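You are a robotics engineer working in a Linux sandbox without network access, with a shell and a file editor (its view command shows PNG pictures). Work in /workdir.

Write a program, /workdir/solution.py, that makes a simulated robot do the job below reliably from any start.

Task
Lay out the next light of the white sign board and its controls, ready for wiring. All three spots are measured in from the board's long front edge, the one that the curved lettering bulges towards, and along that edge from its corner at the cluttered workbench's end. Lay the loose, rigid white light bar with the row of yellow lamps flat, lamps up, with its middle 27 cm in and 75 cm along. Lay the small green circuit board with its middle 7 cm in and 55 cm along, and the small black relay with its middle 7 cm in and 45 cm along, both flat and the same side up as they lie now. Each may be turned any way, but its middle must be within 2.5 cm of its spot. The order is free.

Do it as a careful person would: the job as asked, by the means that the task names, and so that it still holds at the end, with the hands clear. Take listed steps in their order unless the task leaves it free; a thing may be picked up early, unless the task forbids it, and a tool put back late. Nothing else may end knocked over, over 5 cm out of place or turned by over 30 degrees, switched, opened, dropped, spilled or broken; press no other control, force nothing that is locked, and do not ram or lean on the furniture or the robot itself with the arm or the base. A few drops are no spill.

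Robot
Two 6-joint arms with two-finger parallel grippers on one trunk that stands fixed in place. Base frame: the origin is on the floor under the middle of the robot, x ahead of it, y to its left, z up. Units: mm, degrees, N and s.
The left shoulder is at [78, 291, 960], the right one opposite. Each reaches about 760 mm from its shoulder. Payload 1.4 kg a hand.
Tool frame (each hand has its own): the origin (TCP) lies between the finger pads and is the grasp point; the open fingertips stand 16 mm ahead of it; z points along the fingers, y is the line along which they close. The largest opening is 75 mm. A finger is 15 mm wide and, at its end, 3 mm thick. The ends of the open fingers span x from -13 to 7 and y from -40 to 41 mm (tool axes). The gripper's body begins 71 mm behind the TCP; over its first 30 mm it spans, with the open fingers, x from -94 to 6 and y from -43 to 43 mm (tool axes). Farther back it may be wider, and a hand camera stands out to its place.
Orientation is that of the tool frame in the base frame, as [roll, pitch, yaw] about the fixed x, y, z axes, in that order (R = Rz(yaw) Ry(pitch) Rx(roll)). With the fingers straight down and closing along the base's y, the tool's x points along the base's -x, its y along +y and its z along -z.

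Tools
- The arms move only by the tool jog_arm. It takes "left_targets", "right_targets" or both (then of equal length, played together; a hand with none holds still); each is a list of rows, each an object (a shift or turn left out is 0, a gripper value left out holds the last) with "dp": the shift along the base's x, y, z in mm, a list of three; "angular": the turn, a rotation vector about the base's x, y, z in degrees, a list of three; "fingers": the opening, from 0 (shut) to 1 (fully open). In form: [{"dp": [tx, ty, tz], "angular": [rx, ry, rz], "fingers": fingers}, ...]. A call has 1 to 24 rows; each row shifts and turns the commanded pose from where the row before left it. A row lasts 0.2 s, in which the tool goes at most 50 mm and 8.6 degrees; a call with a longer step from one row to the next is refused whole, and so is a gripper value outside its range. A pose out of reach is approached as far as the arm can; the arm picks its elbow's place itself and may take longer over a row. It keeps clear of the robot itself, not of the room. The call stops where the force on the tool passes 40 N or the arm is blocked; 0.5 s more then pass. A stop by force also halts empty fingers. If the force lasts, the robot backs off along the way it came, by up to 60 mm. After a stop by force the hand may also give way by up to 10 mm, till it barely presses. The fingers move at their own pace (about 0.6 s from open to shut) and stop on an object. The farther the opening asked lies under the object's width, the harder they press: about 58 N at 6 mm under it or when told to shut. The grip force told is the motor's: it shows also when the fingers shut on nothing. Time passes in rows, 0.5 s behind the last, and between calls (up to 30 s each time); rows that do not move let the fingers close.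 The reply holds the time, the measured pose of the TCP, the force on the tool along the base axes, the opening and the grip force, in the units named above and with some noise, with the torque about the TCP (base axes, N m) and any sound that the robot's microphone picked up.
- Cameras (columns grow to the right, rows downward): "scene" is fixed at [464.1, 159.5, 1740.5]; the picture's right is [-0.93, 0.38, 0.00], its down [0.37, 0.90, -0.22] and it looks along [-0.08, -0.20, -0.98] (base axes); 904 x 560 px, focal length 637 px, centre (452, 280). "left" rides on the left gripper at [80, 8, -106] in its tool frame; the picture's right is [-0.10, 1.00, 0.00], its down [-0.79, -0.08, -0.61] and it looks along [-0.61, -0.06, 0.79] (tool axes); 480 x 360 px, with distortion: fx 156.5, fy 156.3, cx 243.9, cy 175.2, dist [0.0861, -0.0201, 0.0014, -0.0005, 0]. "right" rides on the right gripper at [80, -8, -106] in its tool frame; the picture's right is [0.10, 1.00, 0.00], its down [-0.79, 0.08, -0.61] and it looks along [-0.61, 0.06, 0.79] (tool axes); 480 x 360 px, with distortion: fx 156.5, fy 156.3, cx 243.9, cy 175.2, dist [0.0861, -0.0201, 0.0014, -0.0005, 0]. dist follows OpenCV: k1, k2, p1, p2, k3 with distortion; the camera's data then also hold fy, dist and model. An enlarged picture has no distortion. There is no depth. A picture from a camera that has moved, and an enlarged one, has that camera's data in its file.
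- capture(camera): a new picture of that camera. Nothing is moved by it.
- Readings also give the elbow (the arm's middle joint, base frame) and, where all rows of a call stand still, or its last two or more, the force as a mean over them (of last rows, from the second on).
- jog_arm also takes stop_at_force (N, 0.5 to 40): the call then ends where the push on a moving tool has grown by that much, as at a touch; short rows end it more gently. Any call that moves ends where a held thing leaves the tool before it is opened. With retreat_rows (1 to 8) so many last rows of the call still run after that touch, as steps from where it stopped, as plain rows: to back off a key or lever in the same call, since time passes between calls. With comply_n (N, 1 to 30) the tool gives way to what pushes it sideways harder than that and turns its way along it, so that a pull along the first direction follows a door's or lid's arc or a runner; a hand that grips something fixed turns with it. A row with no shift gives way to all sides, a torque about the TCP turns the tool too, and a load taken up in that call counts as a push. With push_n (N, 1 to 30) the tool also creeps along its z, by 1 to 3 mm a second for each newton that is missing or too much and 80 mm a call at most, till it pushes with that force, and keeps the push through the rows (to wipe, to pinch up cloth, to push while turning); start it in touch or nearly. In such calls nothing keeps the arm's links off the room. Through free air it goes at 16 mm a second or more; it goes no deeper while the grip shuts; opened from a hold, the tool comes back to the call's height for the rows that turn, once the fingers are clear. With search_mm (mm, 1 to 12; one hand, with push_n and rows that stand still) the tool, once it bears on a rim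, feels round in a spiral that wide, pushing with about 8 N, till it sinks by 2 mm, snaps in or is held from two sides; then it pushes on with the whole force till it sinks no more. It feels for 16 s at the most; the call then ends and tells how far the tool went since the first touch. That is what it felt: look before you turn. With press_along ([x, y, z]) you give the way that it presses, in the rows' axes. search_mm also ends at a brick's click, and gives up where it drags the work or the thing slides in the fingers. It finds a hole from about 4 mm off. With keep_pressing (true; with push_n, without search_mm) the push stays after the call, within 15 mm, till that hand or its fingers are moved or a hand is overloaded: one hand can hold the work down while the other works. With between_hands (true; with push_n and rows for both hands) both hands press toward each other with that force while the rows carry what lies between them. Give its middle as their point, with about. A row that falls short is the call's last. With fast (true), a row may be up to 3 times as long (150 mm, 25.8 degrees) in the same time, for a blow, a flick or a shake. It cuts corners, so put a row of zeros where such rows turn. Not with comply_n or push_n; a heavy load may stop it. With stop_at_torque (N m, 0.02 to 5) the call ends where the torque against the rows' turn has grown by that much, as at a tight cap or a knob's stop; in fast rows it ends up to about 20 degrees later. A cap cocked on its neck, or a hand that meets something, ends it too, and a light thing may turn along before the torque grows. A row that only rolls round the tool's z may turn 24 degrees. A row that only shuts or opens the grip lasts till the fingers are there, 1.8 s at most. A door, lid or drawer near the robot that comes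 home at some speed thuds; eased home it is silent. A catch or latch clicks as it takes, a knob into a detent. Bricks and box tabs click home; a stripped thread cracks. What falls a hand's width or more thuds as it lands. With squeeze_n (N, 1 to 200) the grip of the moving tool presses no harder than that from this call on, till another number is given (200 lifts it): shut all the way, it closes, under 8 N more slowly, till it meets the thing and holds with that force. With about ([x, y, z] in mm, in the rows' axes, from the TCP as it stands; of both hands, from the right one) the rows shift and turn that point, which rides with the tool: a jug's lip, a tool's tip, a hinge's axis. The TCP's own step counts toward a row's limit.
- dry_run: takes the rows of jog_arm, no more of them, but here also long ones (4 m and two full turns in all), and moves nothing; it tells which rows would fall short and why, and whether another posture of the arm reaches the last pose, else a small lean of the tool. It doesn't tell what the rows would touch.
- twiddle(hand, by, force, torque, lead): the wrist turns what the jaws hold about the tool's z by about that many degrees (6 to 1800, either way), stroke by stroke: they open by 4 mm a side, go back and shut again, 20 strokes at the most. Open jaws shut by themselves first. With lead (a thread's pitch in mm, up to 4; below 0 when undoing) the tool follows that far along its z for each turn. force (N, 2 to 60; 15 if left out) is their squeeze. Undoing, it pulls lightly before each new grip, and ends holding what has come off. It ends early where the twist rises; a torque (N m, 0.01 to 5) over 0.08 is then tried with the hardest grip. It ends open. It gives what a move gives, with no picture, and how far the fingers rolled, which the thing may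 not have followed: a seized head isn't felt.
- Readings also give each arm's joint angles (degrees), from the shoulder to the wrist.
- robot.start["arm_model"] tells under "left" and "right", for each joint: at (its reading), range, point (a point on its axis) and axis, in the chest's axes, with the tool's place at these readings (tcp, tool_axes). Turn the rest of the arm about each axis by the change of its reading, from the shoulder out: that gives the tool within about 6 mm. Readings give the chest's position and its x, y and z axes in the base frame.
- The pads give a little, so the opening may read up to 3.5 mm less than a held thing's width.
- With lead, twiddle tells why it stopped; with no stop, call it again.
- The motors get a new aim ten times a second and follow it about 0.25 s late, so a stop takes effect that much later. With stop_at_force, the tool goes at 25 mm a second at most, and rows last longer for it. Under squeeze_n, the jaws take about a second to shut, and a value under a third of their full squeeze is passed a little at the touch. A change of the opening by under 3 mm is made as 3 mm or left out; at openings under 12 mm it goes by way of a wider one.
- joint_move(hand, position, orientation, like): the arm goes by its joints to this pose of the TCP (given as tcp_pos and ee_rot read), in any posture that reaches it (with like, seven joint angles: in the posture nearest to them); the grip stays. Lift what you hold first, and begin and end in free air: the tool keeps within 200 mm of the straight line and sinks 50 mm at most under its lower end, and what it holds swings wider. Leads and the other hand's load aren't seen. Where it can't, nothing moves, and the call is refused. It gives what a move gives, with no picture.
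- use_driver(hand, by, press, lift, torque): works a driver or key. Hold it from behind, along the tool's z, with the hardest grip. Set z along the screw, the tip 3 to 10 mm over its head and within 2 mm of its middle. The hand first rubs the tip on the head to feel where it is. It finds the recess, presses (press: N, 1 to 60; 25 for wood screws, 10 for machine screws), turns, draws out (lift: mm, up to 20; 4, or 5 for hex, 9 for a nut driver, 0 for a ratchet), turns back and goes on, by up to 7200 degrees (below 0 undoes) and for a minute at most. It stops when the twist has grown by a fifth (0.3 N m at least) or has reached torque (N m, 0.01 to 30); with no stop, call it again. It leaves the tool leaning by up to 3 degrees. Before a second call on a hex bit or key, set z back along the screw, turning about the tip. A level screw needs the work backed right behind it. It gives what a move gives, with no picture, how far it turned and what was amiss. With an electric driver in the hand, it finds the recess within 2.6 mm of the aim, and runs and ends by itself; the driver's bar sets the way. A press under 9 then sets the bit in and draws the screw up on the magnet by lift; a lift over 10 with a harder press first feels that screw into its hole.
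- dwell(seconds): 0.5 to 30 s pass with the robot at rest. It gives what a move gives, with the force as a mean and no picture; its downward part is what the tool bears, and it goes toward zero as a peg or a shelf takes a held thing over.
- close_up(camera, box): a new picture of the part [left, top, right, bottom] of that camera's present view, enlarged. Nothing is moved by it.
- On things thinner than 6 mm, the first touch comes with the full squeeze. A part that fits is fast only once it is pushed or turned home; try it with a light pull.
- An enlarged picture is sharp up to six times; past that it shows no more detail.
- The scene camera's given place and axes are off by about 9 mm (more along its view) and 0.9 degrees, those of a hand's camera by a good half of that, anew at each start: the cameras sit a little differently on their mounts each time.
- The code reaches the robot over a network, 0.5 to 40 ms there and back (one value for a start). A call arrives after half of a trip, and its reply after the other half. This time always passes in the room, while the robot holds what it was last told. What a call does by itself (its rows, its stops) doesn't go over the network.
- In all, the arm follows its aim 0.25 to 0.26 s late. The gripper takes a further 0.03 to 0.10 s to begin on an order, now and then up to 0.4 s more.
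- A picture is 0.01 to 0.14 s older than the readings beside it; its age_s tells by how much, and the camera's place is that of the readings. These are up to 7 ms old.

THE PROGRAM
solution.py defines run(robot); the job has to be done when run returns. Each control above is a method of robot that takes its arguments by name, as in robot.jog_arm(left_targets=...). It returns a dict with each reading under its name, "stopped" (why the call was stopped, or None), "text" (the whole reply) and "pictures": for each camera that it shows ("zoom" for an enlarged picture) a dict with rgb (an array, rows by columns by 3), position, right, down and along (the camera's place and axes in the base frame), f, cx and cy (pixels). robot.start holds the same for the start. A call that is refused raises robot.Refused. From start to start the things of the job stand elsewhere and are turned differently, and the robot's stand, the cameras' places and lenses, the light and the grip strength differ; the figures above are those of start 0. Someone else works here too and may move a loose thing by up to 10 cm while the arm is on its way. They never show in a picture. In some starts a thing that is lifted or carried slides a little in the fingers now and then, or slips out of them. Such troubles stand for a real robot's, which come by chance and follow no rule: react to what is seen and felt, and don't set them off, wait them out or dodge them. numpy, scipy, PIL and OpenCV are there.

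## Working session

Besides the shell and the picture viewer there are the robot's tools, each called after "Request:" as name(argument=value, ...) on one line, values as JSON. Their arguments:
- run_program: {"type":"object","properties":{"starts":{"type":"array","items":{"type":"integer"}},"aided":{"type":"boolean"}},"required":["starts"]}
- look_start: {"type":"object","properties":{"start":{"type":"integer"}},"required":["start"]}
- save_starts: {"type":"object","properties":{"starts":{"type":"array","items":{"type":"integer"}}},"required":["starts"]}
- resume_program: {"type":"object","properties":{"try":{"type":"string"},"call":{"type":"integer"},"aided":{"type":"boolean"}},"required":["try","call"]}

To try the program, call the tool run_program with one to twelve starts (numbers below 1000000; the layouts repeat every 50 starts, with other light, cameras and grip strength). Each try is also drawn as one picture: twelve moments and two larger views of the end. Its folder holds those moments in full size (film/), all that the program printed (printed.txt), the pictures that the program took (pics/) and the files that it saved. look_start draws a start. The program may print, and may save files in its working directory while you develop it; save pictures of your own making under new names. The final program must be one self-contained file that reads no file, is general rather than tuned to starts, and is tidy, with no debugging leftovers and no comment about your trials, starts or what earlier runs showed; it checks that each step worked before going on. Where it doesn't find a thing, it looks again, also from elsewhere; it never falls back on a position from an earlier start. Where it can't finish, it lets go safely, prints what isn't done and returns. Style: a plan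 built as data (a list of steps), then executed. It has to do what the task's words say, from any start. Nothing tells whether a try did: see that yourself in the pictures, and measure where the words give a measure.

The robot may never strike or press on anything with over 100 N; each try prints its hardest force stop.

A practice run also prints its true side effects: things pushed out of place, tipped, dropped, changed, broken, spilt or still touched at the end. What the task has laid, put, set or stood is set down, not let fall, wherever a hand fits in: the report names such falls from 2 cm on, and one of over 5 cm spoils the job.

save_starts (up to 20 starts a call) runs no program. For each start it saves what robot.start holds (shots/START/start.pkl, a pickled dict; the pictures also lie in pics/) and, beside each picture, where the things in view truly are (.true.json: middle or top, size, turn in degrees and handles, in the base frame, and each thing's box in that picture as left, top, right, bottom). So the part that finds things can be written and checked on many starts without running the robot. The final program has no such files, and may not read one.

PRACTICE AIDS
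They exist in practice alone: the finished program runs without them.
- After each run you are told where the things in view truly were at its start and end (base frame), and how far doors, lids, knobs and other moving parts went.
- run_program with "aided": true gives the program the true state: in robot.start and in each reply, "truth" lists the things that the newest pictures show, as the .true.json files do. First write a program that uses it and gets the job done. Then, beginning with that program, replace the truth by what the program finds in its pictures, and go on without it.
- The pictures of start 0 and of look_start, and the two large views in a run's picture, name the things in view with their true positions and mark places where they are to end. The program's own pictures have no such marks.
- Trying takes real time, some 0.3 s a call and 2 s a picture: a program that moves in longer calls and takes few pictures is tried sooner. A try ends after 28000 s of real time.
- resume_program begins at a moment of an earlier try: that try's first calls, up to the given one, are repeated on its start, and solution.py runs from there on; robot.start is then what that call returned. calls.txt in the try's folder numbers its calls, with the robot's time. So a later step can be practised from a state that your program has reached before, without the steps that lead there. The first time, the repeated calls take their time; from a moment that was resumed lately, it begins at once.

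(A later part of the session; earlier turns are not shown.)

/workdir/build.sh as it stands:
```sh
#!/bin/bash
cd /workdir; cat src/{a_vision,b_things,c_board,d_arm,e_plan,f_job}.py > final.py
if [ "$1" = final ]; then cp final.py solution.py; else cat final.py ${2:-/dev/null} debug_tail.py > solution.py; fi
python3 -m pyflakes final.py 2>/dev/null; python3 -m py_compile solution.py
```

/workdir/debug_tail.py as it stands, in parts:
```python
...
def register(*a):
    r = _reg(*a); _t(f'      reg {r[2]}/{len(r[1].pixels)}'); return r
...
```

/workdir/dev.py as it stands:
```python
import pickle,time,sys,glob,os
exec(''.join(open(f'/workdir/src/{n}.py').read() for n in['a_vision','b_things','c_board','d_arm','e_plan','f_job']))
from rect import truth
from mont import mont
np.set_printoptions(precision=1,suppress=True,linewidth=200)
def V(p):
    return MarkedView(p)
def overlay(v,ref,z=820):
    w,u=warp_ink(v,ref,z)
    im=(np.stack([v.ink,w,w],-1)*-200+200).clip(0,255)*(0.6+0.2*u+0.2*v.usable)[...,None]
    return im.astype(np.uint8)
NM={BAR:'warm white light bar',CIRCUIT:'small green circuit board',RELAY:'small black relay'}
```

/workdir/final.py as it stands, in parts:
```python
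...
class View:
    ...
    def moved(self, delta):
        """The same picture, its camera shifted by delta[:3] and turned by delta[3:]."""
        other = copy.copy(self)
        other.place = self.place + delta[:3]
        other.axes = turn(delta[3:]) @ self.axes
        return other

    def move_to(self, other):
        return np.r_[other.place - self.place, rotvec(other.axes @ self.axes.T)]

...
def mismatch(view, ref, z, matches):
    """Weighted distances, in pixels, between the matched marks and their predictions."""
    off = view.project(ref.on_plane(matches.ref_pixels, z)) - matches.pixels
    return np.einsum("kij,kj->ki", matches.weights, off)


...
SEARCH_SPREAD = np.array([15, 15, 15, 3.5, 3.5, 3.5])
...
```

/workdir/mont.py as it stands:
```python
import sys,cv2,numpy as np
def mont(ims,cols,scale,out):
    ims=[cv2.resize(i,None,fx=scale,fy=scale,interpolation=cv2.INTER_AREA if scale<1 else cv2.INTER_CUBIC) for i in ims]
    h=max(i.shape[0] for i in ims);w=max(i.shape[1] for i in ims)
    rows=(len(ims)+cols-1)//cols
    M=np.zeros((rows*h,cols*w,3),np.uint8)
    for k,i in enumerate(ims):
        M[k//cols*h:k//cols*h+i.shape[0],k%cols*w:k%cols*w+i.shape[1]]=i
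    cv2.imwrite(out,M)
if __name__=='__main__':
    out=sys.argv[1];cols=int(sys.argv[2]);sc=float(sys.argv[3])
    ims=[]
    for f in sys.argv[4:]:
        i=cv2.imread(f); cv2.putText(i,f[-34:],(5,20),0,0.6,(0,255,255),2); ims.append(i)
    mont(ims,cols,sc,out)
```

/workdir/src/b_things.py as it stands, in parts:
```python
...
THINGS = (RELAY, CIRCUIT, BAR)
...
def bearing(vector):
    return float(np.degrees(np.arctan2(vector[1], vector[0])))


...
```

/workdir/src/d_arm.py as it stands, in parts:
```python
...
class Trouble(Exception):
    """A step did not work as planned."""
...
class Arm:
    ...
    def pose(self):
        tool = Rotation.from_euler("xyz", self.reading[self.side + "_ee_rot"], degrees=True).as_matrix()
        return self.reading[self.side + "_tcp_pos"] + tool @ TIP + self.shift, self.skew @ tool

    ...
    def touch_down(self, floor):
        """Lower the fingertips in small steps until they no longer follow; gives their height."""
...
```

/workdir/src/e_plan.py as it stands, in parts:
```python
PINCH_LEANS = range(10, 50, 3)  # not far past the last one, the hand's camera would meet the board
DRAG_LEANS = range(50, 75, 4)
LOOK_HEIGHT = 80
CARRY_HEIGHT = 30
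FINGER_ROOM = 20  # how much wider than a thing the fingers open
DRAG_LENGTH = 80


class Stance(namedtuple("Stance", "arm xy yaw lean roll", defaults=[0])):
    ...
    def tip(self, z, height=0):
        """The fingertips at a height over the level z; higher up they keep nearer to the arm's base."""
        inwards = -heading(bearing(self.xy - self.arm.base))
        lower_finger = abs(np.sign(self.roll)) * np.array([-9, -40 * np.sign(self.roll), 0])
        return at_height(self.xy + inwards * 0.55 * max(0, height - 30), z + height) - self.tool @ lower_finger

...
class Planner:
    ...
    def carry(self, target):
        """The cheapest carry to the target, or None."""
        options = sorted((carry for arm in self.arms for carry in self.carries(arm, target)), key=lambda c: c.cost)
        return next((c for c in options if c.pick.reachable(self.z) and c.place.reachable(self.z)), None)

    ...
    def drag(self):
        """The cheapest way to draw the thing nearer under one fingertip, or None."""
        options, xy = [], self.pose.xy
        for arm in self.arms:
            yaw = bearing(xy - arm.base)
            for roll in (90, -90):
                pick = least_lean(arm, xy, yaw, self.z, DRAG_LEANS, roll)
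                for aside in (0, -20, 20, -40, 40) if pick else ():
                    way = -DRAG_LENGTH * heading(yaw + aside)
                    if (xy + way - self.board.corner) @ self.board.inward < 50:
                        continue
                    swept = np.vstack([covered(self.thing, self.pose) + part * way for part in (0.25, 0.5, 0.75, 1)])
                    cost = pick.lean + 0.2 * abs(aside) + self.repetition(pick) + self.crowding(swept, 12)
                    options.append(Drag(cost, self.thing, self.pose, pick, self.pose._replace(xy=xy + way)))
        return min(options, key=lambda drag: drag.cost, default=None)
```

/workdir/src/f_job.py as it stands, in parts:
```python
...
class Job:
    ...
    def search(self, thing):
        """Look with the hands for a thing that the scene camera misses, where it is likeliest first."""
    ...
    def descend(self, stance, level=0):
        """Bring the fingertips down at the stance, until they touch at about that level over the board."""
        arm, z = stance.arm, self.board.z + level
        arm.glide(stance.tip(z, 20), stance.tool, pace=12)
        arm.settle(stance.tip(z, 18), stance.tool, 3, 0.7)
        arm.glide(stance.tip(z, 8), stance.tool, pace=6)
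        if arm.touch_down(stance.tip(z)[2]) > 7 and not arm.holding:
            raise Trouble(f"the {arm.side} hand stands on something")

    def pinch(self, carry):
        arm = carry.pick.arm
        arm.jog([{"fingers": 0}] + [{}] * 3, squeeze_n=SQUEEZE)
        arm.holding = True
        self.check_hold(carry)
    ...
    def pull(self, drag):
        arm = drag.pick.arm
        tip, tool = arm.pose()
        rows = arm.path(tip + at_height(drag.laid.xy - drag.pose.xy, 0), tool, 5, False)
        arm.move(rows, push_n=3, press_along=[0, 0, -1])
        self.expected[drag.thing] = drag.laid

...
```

```bash
cd /workdir && grep -n -E 'MOVE|THINGS|TROUBLE' runs/006_start2/trace.txt | cut -c1-220; echo; awk '/MOVE Drag/{f=1} f{print} f&&/THINGS/{exit}' runs/006_start2/trace.txt | cut -c1-190;  grep -n -E 'MOVE|THINGS|TROUBLE' runs/006_start7/trace.txt | cut -c1-220; awk '/MOVE Drag/{f=1} f{print} f&&/THINGS/{exit}' runs/006_start7/trace.txt | tail -16| cut -c1-190
```

```text
28:19 THINGS [('relay', array([ 770.1, -164.3]), -30, 323.3), ('circuit board', array([664.1, -19.6]), 81, 233.2), ('light bar', array([537. ,  94.8]), 90, 113.6)]
29:MOVE Carry circuit board cost 78 right@[664.1 -19.6] yaw 11 lean 49 roll 0 -> [ 450.5 -113.1] 96  0.3s
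70:48 THINGS [('relay', array([ 770.1, -164.2]), -28, 323.3), ('circuit board', array([ 463.1, -107.8]), 112, 13.7), ('light bar', array([536.9,  94.8]), 90, 113.6)]
71:MOVE Carry circuit board cost 14 right@[ 463.1 -107.8] yaw 112 lean 10 roll 0 -> [ 450.5 -113.1] 26  0.5s
94:   TROUBLE the right arm stopped in row 2 (right hand): the held thing left the tool; the commanded pose is now the measured one
101:69 THINGS [('relay', array([ 770.1, -164.3]), 150, 323.2), ('circuit board', array([ 463.4, -107.6]), 113, 14.0), ('light bar', array([536.9,  94.8]), 90, 113.6)]
102:MOVE Carry circuit board cost 15 right@[ 463.4 -107.6] yaw -67 lean 10 roll 0 -> [ 450.5 -113.1] -154  0.5s
148:103 THINGS [('relay', array([ 770.1, -164.3]), 150, 323.2), ('circuit board', array([ 452.8, -109.5]), -154, 4.2), ('light bar', array([537. ,  94.8]), 90, 113.6)]
149:MOVE Carry light bar cost 81 left@[536.8 144.8] yaw -90 lean 40 roll 0 -> [650.3  87.1] 115  1.2s
191:133 THINGS [('relay', array([ 770.1, -164.3]), -29, 323.2), ('circuit board', array([ 452.8, -109.5]), -154, 4.2), ('light bar', array([649.4,  87.6]), 115, 1.1)]
192:MOVE Drag relay cost 62 right@[ 770.1 -164.3] yaw 11 lean 62 roll 90 -> [ 691.5 -179.3] -29  0.1s
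211:   TROUBLE the right hand stands on something
218:153 THINGS [('relay', array([ 771.3, -163.8]), 151, 324.5), ('circuit board', array([ 452.8, -109.6]), 26, 4.2), ('light bar', array([649.3,  87.6]), 115, 1.1)]
219:MOVE Drag relay cost 66 right@[ 771.3 -163.8] yaw 11 lean 66 roll -90 -> [ 692.7 -178.9] 151  0.1s
245:172 THINGS [('relay', array([ 696.7, -177.9]), -30, 248.7), ('circuit board', array([ 452.8, -109.5]), -154, 4.2), ('light bar', array([649.4,  87.6]), 115, 1.1)]
246:MOVE Carry relay cost 85 right@[ 696.7 -177.9] yaw -10 lean 49 roll 0 -> [ 450.5 -213.1] -7  0.2s
292:206 THINGS [('relay', array([ 447.6, -216.2]), 9, 4.3), ('circuit board', array([ 452.8, -109.6]), 26, 4.2), ('light bar', array([649.4,  87.6]), 115, 1.1)]

MOVE Drag relay cost 62 right@[ 770.1 -164.3] yaw 11 lean 62 roll 90 -> [ 691.5 -179.3] -29  0.1s
      . 134 right 3 [0 0 0] [233.3, -524.0, 986.7] [-177.3, 9.0, 146.5] 74.9 [1.5, -1.9, 1.0]
      . 135 right 24 [376.6 118.7 -27.7] [603.3, -404.0, 963.9] [137.2, 16.7, 114.8] 74.9 [-0.6, -0.7, 1.4]
      . 136 right 12 [141.8 234.5 -22. ] [749.2, -171.3, 943.6] [120.9, 0.8, 101.7] 74.9 [-11.6, -1.5, 1.1]
136 hover right@[ 770.1 -164.3] yaw 11 lean 62 roll 90 80 | err [-23.9  -2.6  81.7] [-0.3  0.1 -0. ] op 74.9 0.1
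      reg 61/70
137 check_aim relay | h 128.7 op 74.9 0.1 shift [-4.8 -2.  11.6] skew [ 0.8 -2.6  0.1]
      . 138 right 2 [ 24.8  10.9 -53.5] [774.2, -162.2, 889.0] [121.1, 0.3, 100.5] 74.9 [-12.3, -2.0, 1.9]
138 hover right@[ 770.1 -164.3] yaw 11 lean 62 roll 90 40 | err [-5.7 -1.9 38.8] [ 0.1  0.4 -0.2] op 74.9 0.2
      reg 62/74
139 check_aim relay | h 83.0 op 74.9 0.2 shift [-2.6 -3.8 20.4] skew [ 1.  -3.6 -0.1]
      . 140 right 2 [  3.2   4.6 -18.5] [776.5, -157.0, 872.8] [120.9, 0.2, 100.6] 74.9 [-16.3, -2.9, 1.7]
      . 141 right 1 [ 0.7 -0.4 -3.4] [778.5, -155.9, 870.9] [121.2, 0.2, 100.7] 74.9 [-5.0, -0.7, 1.3]
      . 142 right 1 [-0.9 -1.3 -1.9] [779.1, -156.6, 870.0] [121.4, 0.2, 100.9] 74.9 [8.1, -0.1, 0.4]
      . 143 right 2 [ -1.7  -1.  -11.5] [776.5, -157.4, 862.2] [121.4, 0.2, 100.9] 74.9 [-3.0, -0.4, 1.8]
      . 144 right 1 [ 0  0 -4] [776.7, -157.9, 861.0] [121.1, 0.2, 100.9] 74.9 [-13.8, -1.6, 3.5]
      . 145 right 1 [ 0  0 -4] [778.1, -157.2, 861.0] [120.6, 0.2, 100.9] 74.9 [-8.6, -0.8, 2.6]
      . 146 right 1 [ 0  0 -4] [779.4, -156.4, 861.2] [120.1, 0.2, 101.0] 74.9 [3.9, 0.8, 1.4]
      . 147 right 1 [ 0  0 -4] [780.9, -156.8, 860.8] [119.4, 0.3, 100.9] 74.9 [-2.5, 0.0, 3.9]
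   TROUBLE the right hand stands on something
147 descend right@[ 770.1 -164.3] yaw 11 lean 62 roll 90 9 | err [ 3.9  0.1 19.8] [-0.  -2.3 -0. ] op 74.9 0.1
      . 148 left 1 [-0.1 -0.8 -0. ] [229.5, 520.0, 984.5] [-179.3, 9.6, -145.8] 34.0 [2.4, 2.2, 1.6]
      . 149 right 3 [ 0.  0. 30.] [778.0, -157.4, 861.6] [121.3, 0.2, 100.9] 74.9 [-3.0, -0.5, -0.8]
      . 150 right 6 [-24.   -4.9  79.2] [753.5, -160.7, 939.8] [120.1, 0.4, 101.1] 74.9 [10.4, 1.4, -0.1]
      . 151 right 24 [-329.6 -358.6   18.3] [424.2, -521.3, 958.8] [162.0, 19.5, 131.4] 74.9 [-2.7, 3.1, -2.5]
      . 152 right 9 [-187.2    3.     4.3] [239.0, -519.4, 965.4] [-177.1, 8.4, 145.5] 74.9 [3.3, -2.5, 1.2]
153 THINGS [('relay', array([ 771.3, -163.8]), 151, 324.5), ('circuit board', array([ 452.8, -109.6]), 26, 4.2), ('light bar', array([649.3,  87.6]), 115, 1.1)]
28:19 THINGS [('relay', array([ 610.6, -134.6]), 29, 162.5), ('circuit board', array([698.7, -10.3]), 72, 254.1), ('light bar', array([487.2, 315.2]), 90, 235.2)]
29:MOVE Carry relay cost 49 right@[ 610.6 -134.6] yaw 29 lean 28 roll 0 -> [ 449.8 -158.1] 20  0.4s
69:47 THINGS [('relay', array([ 451.1, -157.3]), 19, 1.5), ('circuit board', array([698.7, -10.3]), 72, 254.1), ('light bar', array([487.2, 315.3]), 90, 235.1)]
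70:MOVE Carry light bar cost 69 left@[487.4 290.3] yaw 90 lean 43 roll 0 -> [647.6 143.3] -60  0.9s
118:83 THINGS [('relay', array([ 451. , -157.2]), 20, 1.5), ('circuit board', array([698.7, -10.3]), 72, 254.2), ('light bar', array([648.7, 143.8]), -59, 1.2)]
119:MOVE Drag circuit board cost 54 right@[698.7 -10.3] yaw 24 lean 54 roll 90 -> [625.8 -43.3] 72  0.2s
146:103 THINGS [('relay', array([ 451.1, -157.3]), 19, 1.5), ('circuit board', array([624.3, -40.9]), 70, 176.1), ('light bar', array([648.7, 143.8]), -59, 1.2)]
147:MOVE Carry circuit board cost 53 right@[624.3 -40.9] yaw 60 lean 43 roll 0 -> [449.1 -58.1] 42  0.5s
193:137 THINGS [('relay', array([ 451. , -157.3]), 20, 1.5), ('circuit board', array([449.9, -56.1]), 32, 2.2), ('light bar', array([648.7, 143.8]), -59, 1.2)]
      . 91 right 1 [-1.4 -0.  -3.4] [714.0, -6.8, 882.9] [126.3, 0.2, 114.2] 75.0 [-5.3, -2.4, 1.7]
      . 92 right 3 [ -1.9   0.6 -11.9] [714.7, -5.4, 875.4] [125.8, 0.3, 114.6] 75.0 [-2.1, -1.3, 1.9]
      . 93 right 1 [ 0  0 -4] [714.3, -5.0, 872.1] [125.6, 0.3, 114.6] 75.0 [9.3, 3.9, 0.5]
      . 94 right 1 [ 0  0 -4] [714.4, -4.6, 869.4] [125.6, 0.3, 114.6] 75.0 [0.5, 1.3, 1.7]
      . 95 right 1 [ 0  0 -4] [713.5, -4.5, 864.6] [125.8, 0.3, 114.6] 75.0 [-6.9, -2.8, 2.5]
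      . 96 right 1 [ 0  0 -4] [715.2, -4.7, 864.1] [125.2, 0.4, 114.6] 75.0 [5.7, 1.8, 1.2]
      . 97 right 1 [ 0  0 -4] [716.0, -4.2, 863.7] [124.7, 0.4, 114.6] 75.0 [-4.3, -1.5, 2.7]
 97 descend right@[698.7 -10.3] yaw 24 lean 54 roll 90 5 | err [4.7 0.1 6. ] [-0.3 -1.7  0. ] op 75.0 0.0
      . 98 right 16 [-72.9 -33.    0. ] [668.4, -25.2, 862.9] [114.3, 1.0, 114.6] 74.5 [5.4, 2.4, 3.4]
 98 pull circuit board | h 40.1 op 74.5 0.1
      . 99 right 3 [ 0.  0. 30.] [659.0, -29.2, 863.3] [118.8, 0.5, 114.7] 74.8 [6.6, 2.0, 0.0]
      . 100 right 6 [-15.5  -7.7  79.6] [624.5, -44.9, 902.5] [121.7, 0.6, 114.7] 75.0 [5.6, 2.9, -0.8]
      . 101 right 24 [-219.2 -443.6   57.9] [407.3, -488.8, 959.2] [161.3, 19.7, 135.5] 75.0 [2.6, -2.3, -0.6]
      . 102 right 9 [-169.3  -35.5   24.3] [238.9, -525.7, 988.0] [-179.4, 10.7, 145.6] 75.0 [4.4, -3.8, 2.0]
102 withdraw right | h 154.8 op 75.0 0.1
103 THINGS [('relay', array([ 451.1, -157.3]), 19, 1.5), ('circuit board', array([624.3, -40.9]), 70, 176.1), ('light bar', array([648.7, 143.8]), -59, 1.2)]
```

View /workdir/runs/006_start2/film.png

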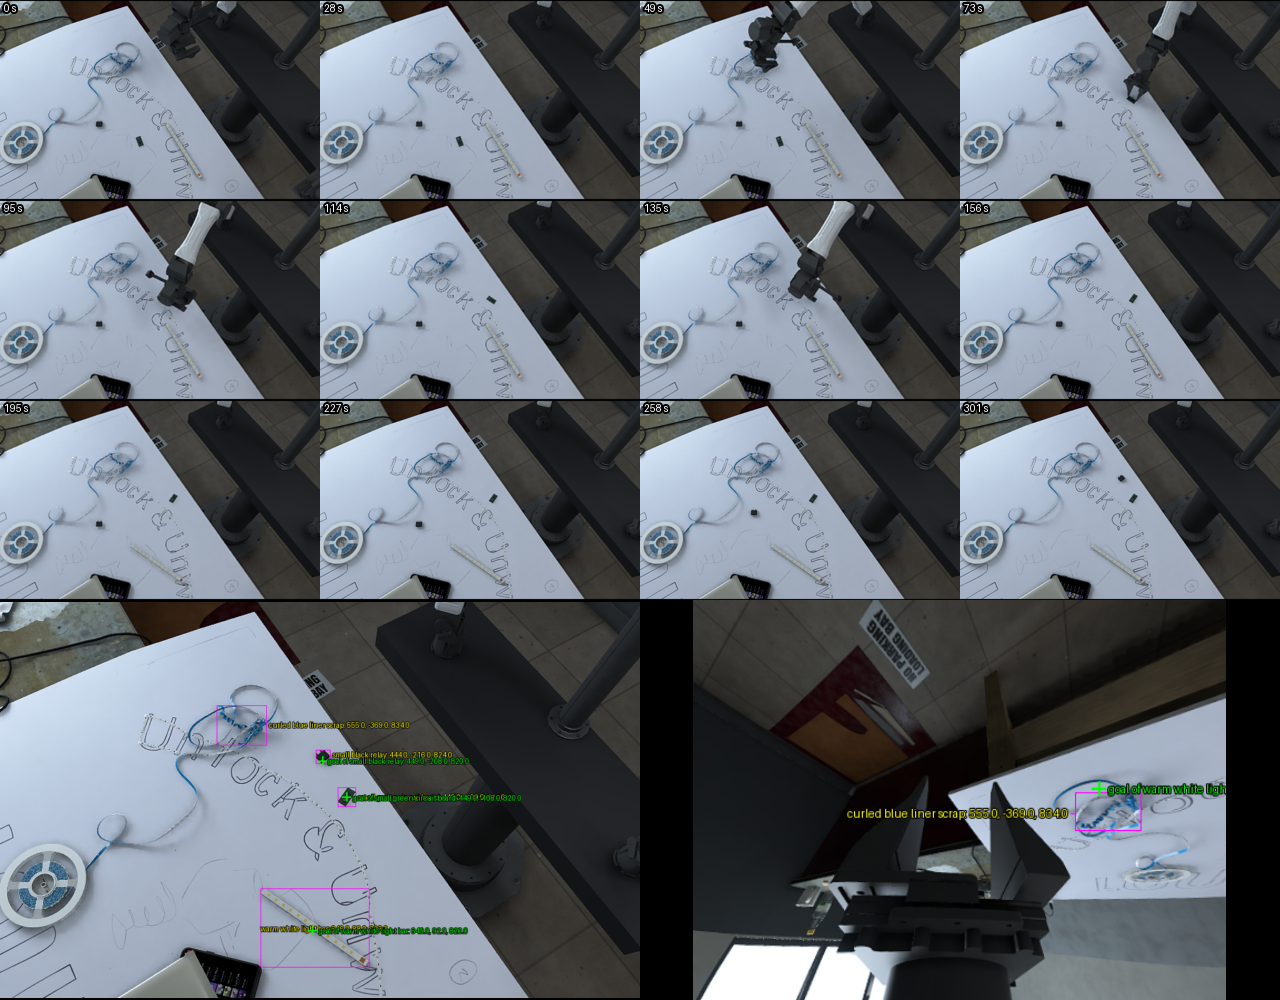

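```bash
cd /workdir && sed -n '44,66p;228,241p' runs/006_start2/trace.txt | cut -c1-170; sed -n 20,27p runs/006_start2/trace.txt | grep measure; cat > t2.py <<'E'
from dev import *
log,start=pickle.load(open('runs/006_start2/log.pkl','rb'))
P={n:p for n,c,p in log}
import re
l=[x for x in open('runs/006_start2/trace.txt') if 'measure_board' in x][0]
z=float(re.search(r' z ([\d.]+)',l)[1]); se=np.array(eval(re.search(r'scene (\[.*?\])',l)[1]))
sc=V(P[133]).moved(se)
ims=[]
for n in (137,139):
    r=V(P[n]); v,m,g=register(r,sc,z,SEARCH_SPREAD); print(r.move_to(v),g)
    im=v.rgb[...,::-1].copy(); ov=overlay(v,sc,z)
    for p,e in zip(m.pixels,np.linalg.norm(mismatch(v,sc,z,m),axis=1)): cv2.circle(im,tuple(p.astype(int)),3,(0,255,0) if e<0.4 else (0,0,255))
    ims.append(np.hstack([im,ov]))
cv2.imwrite('my/a.png',np.vstack(ims))
E
python3 t2.py
```

```text
      . 30 right 1 [ 0  0 -4] [658.3, -21.6, 829.1] [-178.3, 46.3, -167.1] 63.0 [1.2, -0.1, 2.8]
      . 31 right 1 [ 0  0 -4] [658.9, -21.3, 828.8] [-178.3, 46.6, -167.2] 63.0 [1.3, 0.5, 1.9]
 31 descend right@[664.1 -19.6] yaw 11 lean 49 roll 0 | err [0.5 0.9 3.8] [-0.1 -0.3 -0.1] op 63.0 0.1
      . 32 right 4 [0 0 0] [660.9, -20.4, 828.8] [-178.2, 47.0, -167.0] 38.9 [-4.6, -2.1, 2.8]
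 32 pinch circuit board | h 3.9 op 38.9 16.1
      . 33 right 4 [-2.3 -1.9 26.2] [655.6, -24.0, 830.9] [-177.5, 45.0, -166.6] 38.9 [1.9, 1.3, -0.6]
      . 34 right 2 [ 2.4  1.4 19.3] [656.9, -23.0, 851.7] [-178.1, 45.3, -167.0] 38.9 [8.1, 4.5, 0.0]
 34 lift circuit board | h 26.6 op 38.9 16.1
      . 35 right 6 [-106.   -46.6    1.7] [545.6, -70.1, 848.9] [-179.1, 44.7, -161.0] 38.9 [4.3, 2.4, -1.0]
      . 36 right 6 [-100.1  -47.4    6.1] [449.2, -116.6, 860.8] [180.0, 46.7, -153.9] 38.9 [4.0, 2.6, -0.9]
      . 37 right 1 [-2.9 -0.7 -4.6] [447.1, -116.6, 858.7] [-179.7, 46.5, -153.7] 38.9 [1.8, 0.8, 1.0]
 37 transport circuit board | h 33.7 op 38.9 16.1
      reg 15/15
 38 correct_arm right | h 35.0 op 38.9 16.1 shift [-2.8  1.2 10.5] skew [ 1.3 -1.4  0.1]
      . 39 right 2 [ -0.2  -0.6 -15.1] [448.0, -117.6, 848.9] [-179.0, 47.7, -153.7] 38.9 [2.4, -0.5, 2.4]
      . 40 right 1 [-0.8  0.3 -5.8] [447.1, -118.1, 842.6] [-179.0, 47.6, -153.7] 38.9 [0.5, -0.2, 2.0]
      . 41 right 2 [ -0.2   0.9 -11. ] [446.3, -116.8, 830.2] [-179.0, 46.9, -154.0] 38.9 [0.2, -0.8, 1.3]
      . 42 right 1 [ 0  0 -4] [447.4, -116.3, 826.8] [-179.0, 47.1, -154.0] 38.9 [-0.8, -1.1, 2.7]
      . 43 right 1 [ 0  0 -4] [448.3, -115.8, 825.9] [-179.0, 47.6, -153.9] 38.9 [-1.5, -1.4, 2.8]
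 43 descend right@[ 450.5 -113.1] yaw 26 lean 49 roll 0 | err [1.9 0.6 2.3] [-0.2 -0.5 -0.1] op 38.9 15.9
      . 44 right 3 [0 0 0] [449.1, -117.2, 826.1] [-178.5, 47.6, -153.8] 62.0 [-1.0, -0.4, 4.2]
 44 release circuit board | h 2.5 op 62.0 0.0
      . 45 right 3 [ 0.  0. 30.] [444.0, -118.2, 844.9] [-178.8, 46.2, -154.0] 62.0 [-0.7, -1.6, -3.6]
      reg 21/27
159 check_aim relay | h 78.9 op 74.9 0.0 shift [-6.4 -6.  10.7] skew [ 1.2 -2.   1.7]
      . 160 right 2 [  5.1   4.1 -13.5] [782.2, -158.0, 884.3] [-115.3, -0.9, -80.5] 74.9 [-1.8, -0.7, 1.4]
      . 161 right 1 [-1.7 -0.7 -5.1] [781.9, -158.9, 882.7] [-115.4, -1.0, -80.8] 74.9 [4.1, 1.4, 0.7]
      . 162 right 1 [-1.4 -0.  -3.8] [781.0, -158.7, 879.3] [-116.1, -0.9, -80.8] 74.9 [0.0, -0.8, 0.2]
      . 163 right 2 [ -0.9  -0.2 -11.3] [779.9, -158.7, 869.3] [-116.4, -1.0, -80.8] 74.9 [-8.6, -3.2, 3.2]
      . 164 right 1 [ 0  0 -4] [779.3, -158.5, 862.7] [-116.6, -1.0, -80.7] 74.9 [-5.3, -1.7, 1.5]
      . 165 right 1 [ 0  0 -4] [780.3, -158.1, 862.8] [-116.0, -0.9, -80.7] 74.9 [-5.5, -2.5, 1.7]
      . 166 right 1 [ 0  0 -4] [781.6, -157.7, 862.4] [-115.5, -0.9, -80.8] 74.9 [-6.0, -3.2, 2.1]
166 descend right@[ 771.3 -163.8] yaw 11 lean 66 roll -90 9 | err [ 1.8  0.9 11.6] [-0.1 -0.7  0. ] op 74.9 0.0
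      . 167 right 16 [-78.6 -15.    0. ] [723.9, -167.6, 858.7] [-106.3, -0.2, -80.8] 74.6 [4.6, 0.0, 3.3]
167 pull relay | h 46.8 op 74.6 0.0
      . 168 right 3 [ 0.  0. 30.] [714.1, -169.7, 860.7] [-110.5, -0.8, -80.7] 74.6 [5.8, 0.8, -0.3]
      . 169 right 6 [-17.3  -2.8  78. ] [683.0, -175.3, 899.2] [-113.0, -0.3, -80.9] 74.9 [5.6, 1.4, -1.3]
 18 measure_board [ 380.9 -663.1] 0.04 z 818.14 scene [3.41, 7.73, 6.68, -0.39, -0.07, 0.04] tips [ 1.8  0.6  2.7 -3.  -1.6 -3.4]
[-4.1  0.9  6.5  0.8 -2.6  0.1] 61
[-2.6 -0.8 13.6  1.  -3.6 -0.1] 61
```

View /workdir/my/a.png

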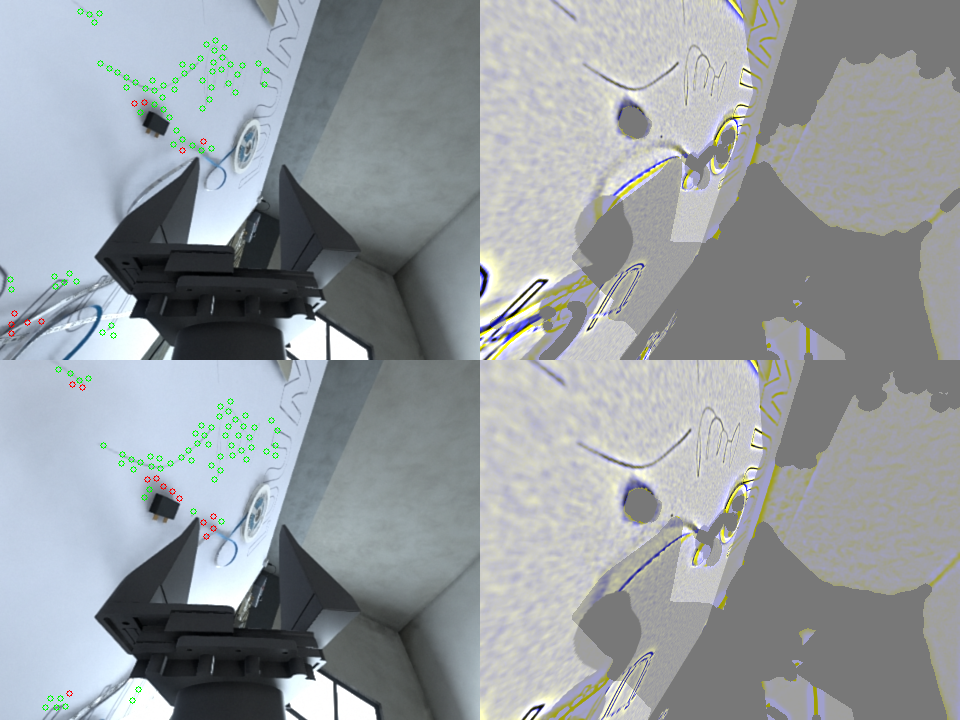

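```bash
cd /workdir && python3 - <<'E'
p='src/e_plan.py'; s=open(p).read()
s=s.replace("DRAG_LEANS = range(50, 75, 4)","DRAG_LEANS = range(50, 75, 3)").replace("CARRY_HEIGHT = 30","CARRY_HEIGHT = 27")
s=s.replace("DRAG_LENGTH = 80\n","")
s=s.replace('''            yaw = bearing(xy - arm.base)
            for roll''','''            yaw, length = bearing(xy - arm.base), np.clip(np.linalg.norm(xy - arm.base) - 590, 60, 130)
            for roll''').replace("-DRAG_LENGTH * heading","-length * heading")
open(p,'w').write(s)
p='src/f_job.py'; s=open(p).read()
s=s.replace('''        if arm.touch_down(stance.tip(z)[2]) > 7 and not arm.holding:
            raise Trouble(f"the {arm.side} hand stands on something")

    def pinch(self, carry):
        arm = carry.pick.arm
''','''        arm.touch_down(stance.tip(z)[2])

    def pinch(self, carry):
        arm = carry.pick.arm
        if arm.pose()[0][2] > self.board.z + 7:
            raise Trouble(f"the {arm.side} hand stands on something")
''').replace("push_n=3","push_n=1.5")
open(p,'w').write(s)
E
./build.sh; cat > tr.sh <<'E'
#!/bin/bash
# usage: tr.sh runprefix
for d in /workdir/runs/$1_start*; do echo "== $(basename $d)"; grep -E 'MOVE|TROUBLE|measure_b|THINGS' $d/trace.txt | sed -E "s/array//g; s/circuit board/pcb/g; s/light bar/bar/g; s/ roll 0//; s/Carry //; s/scene \[[^]]*\]//" | awk '/THINGS/{n=gsub(/\047/,"")/2; if(n<3)print "MISSING", $0; next}{print}' | cut -c1-${2:-130}; done
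E
chmod +x tr.sh
```

```text
(no output)
```

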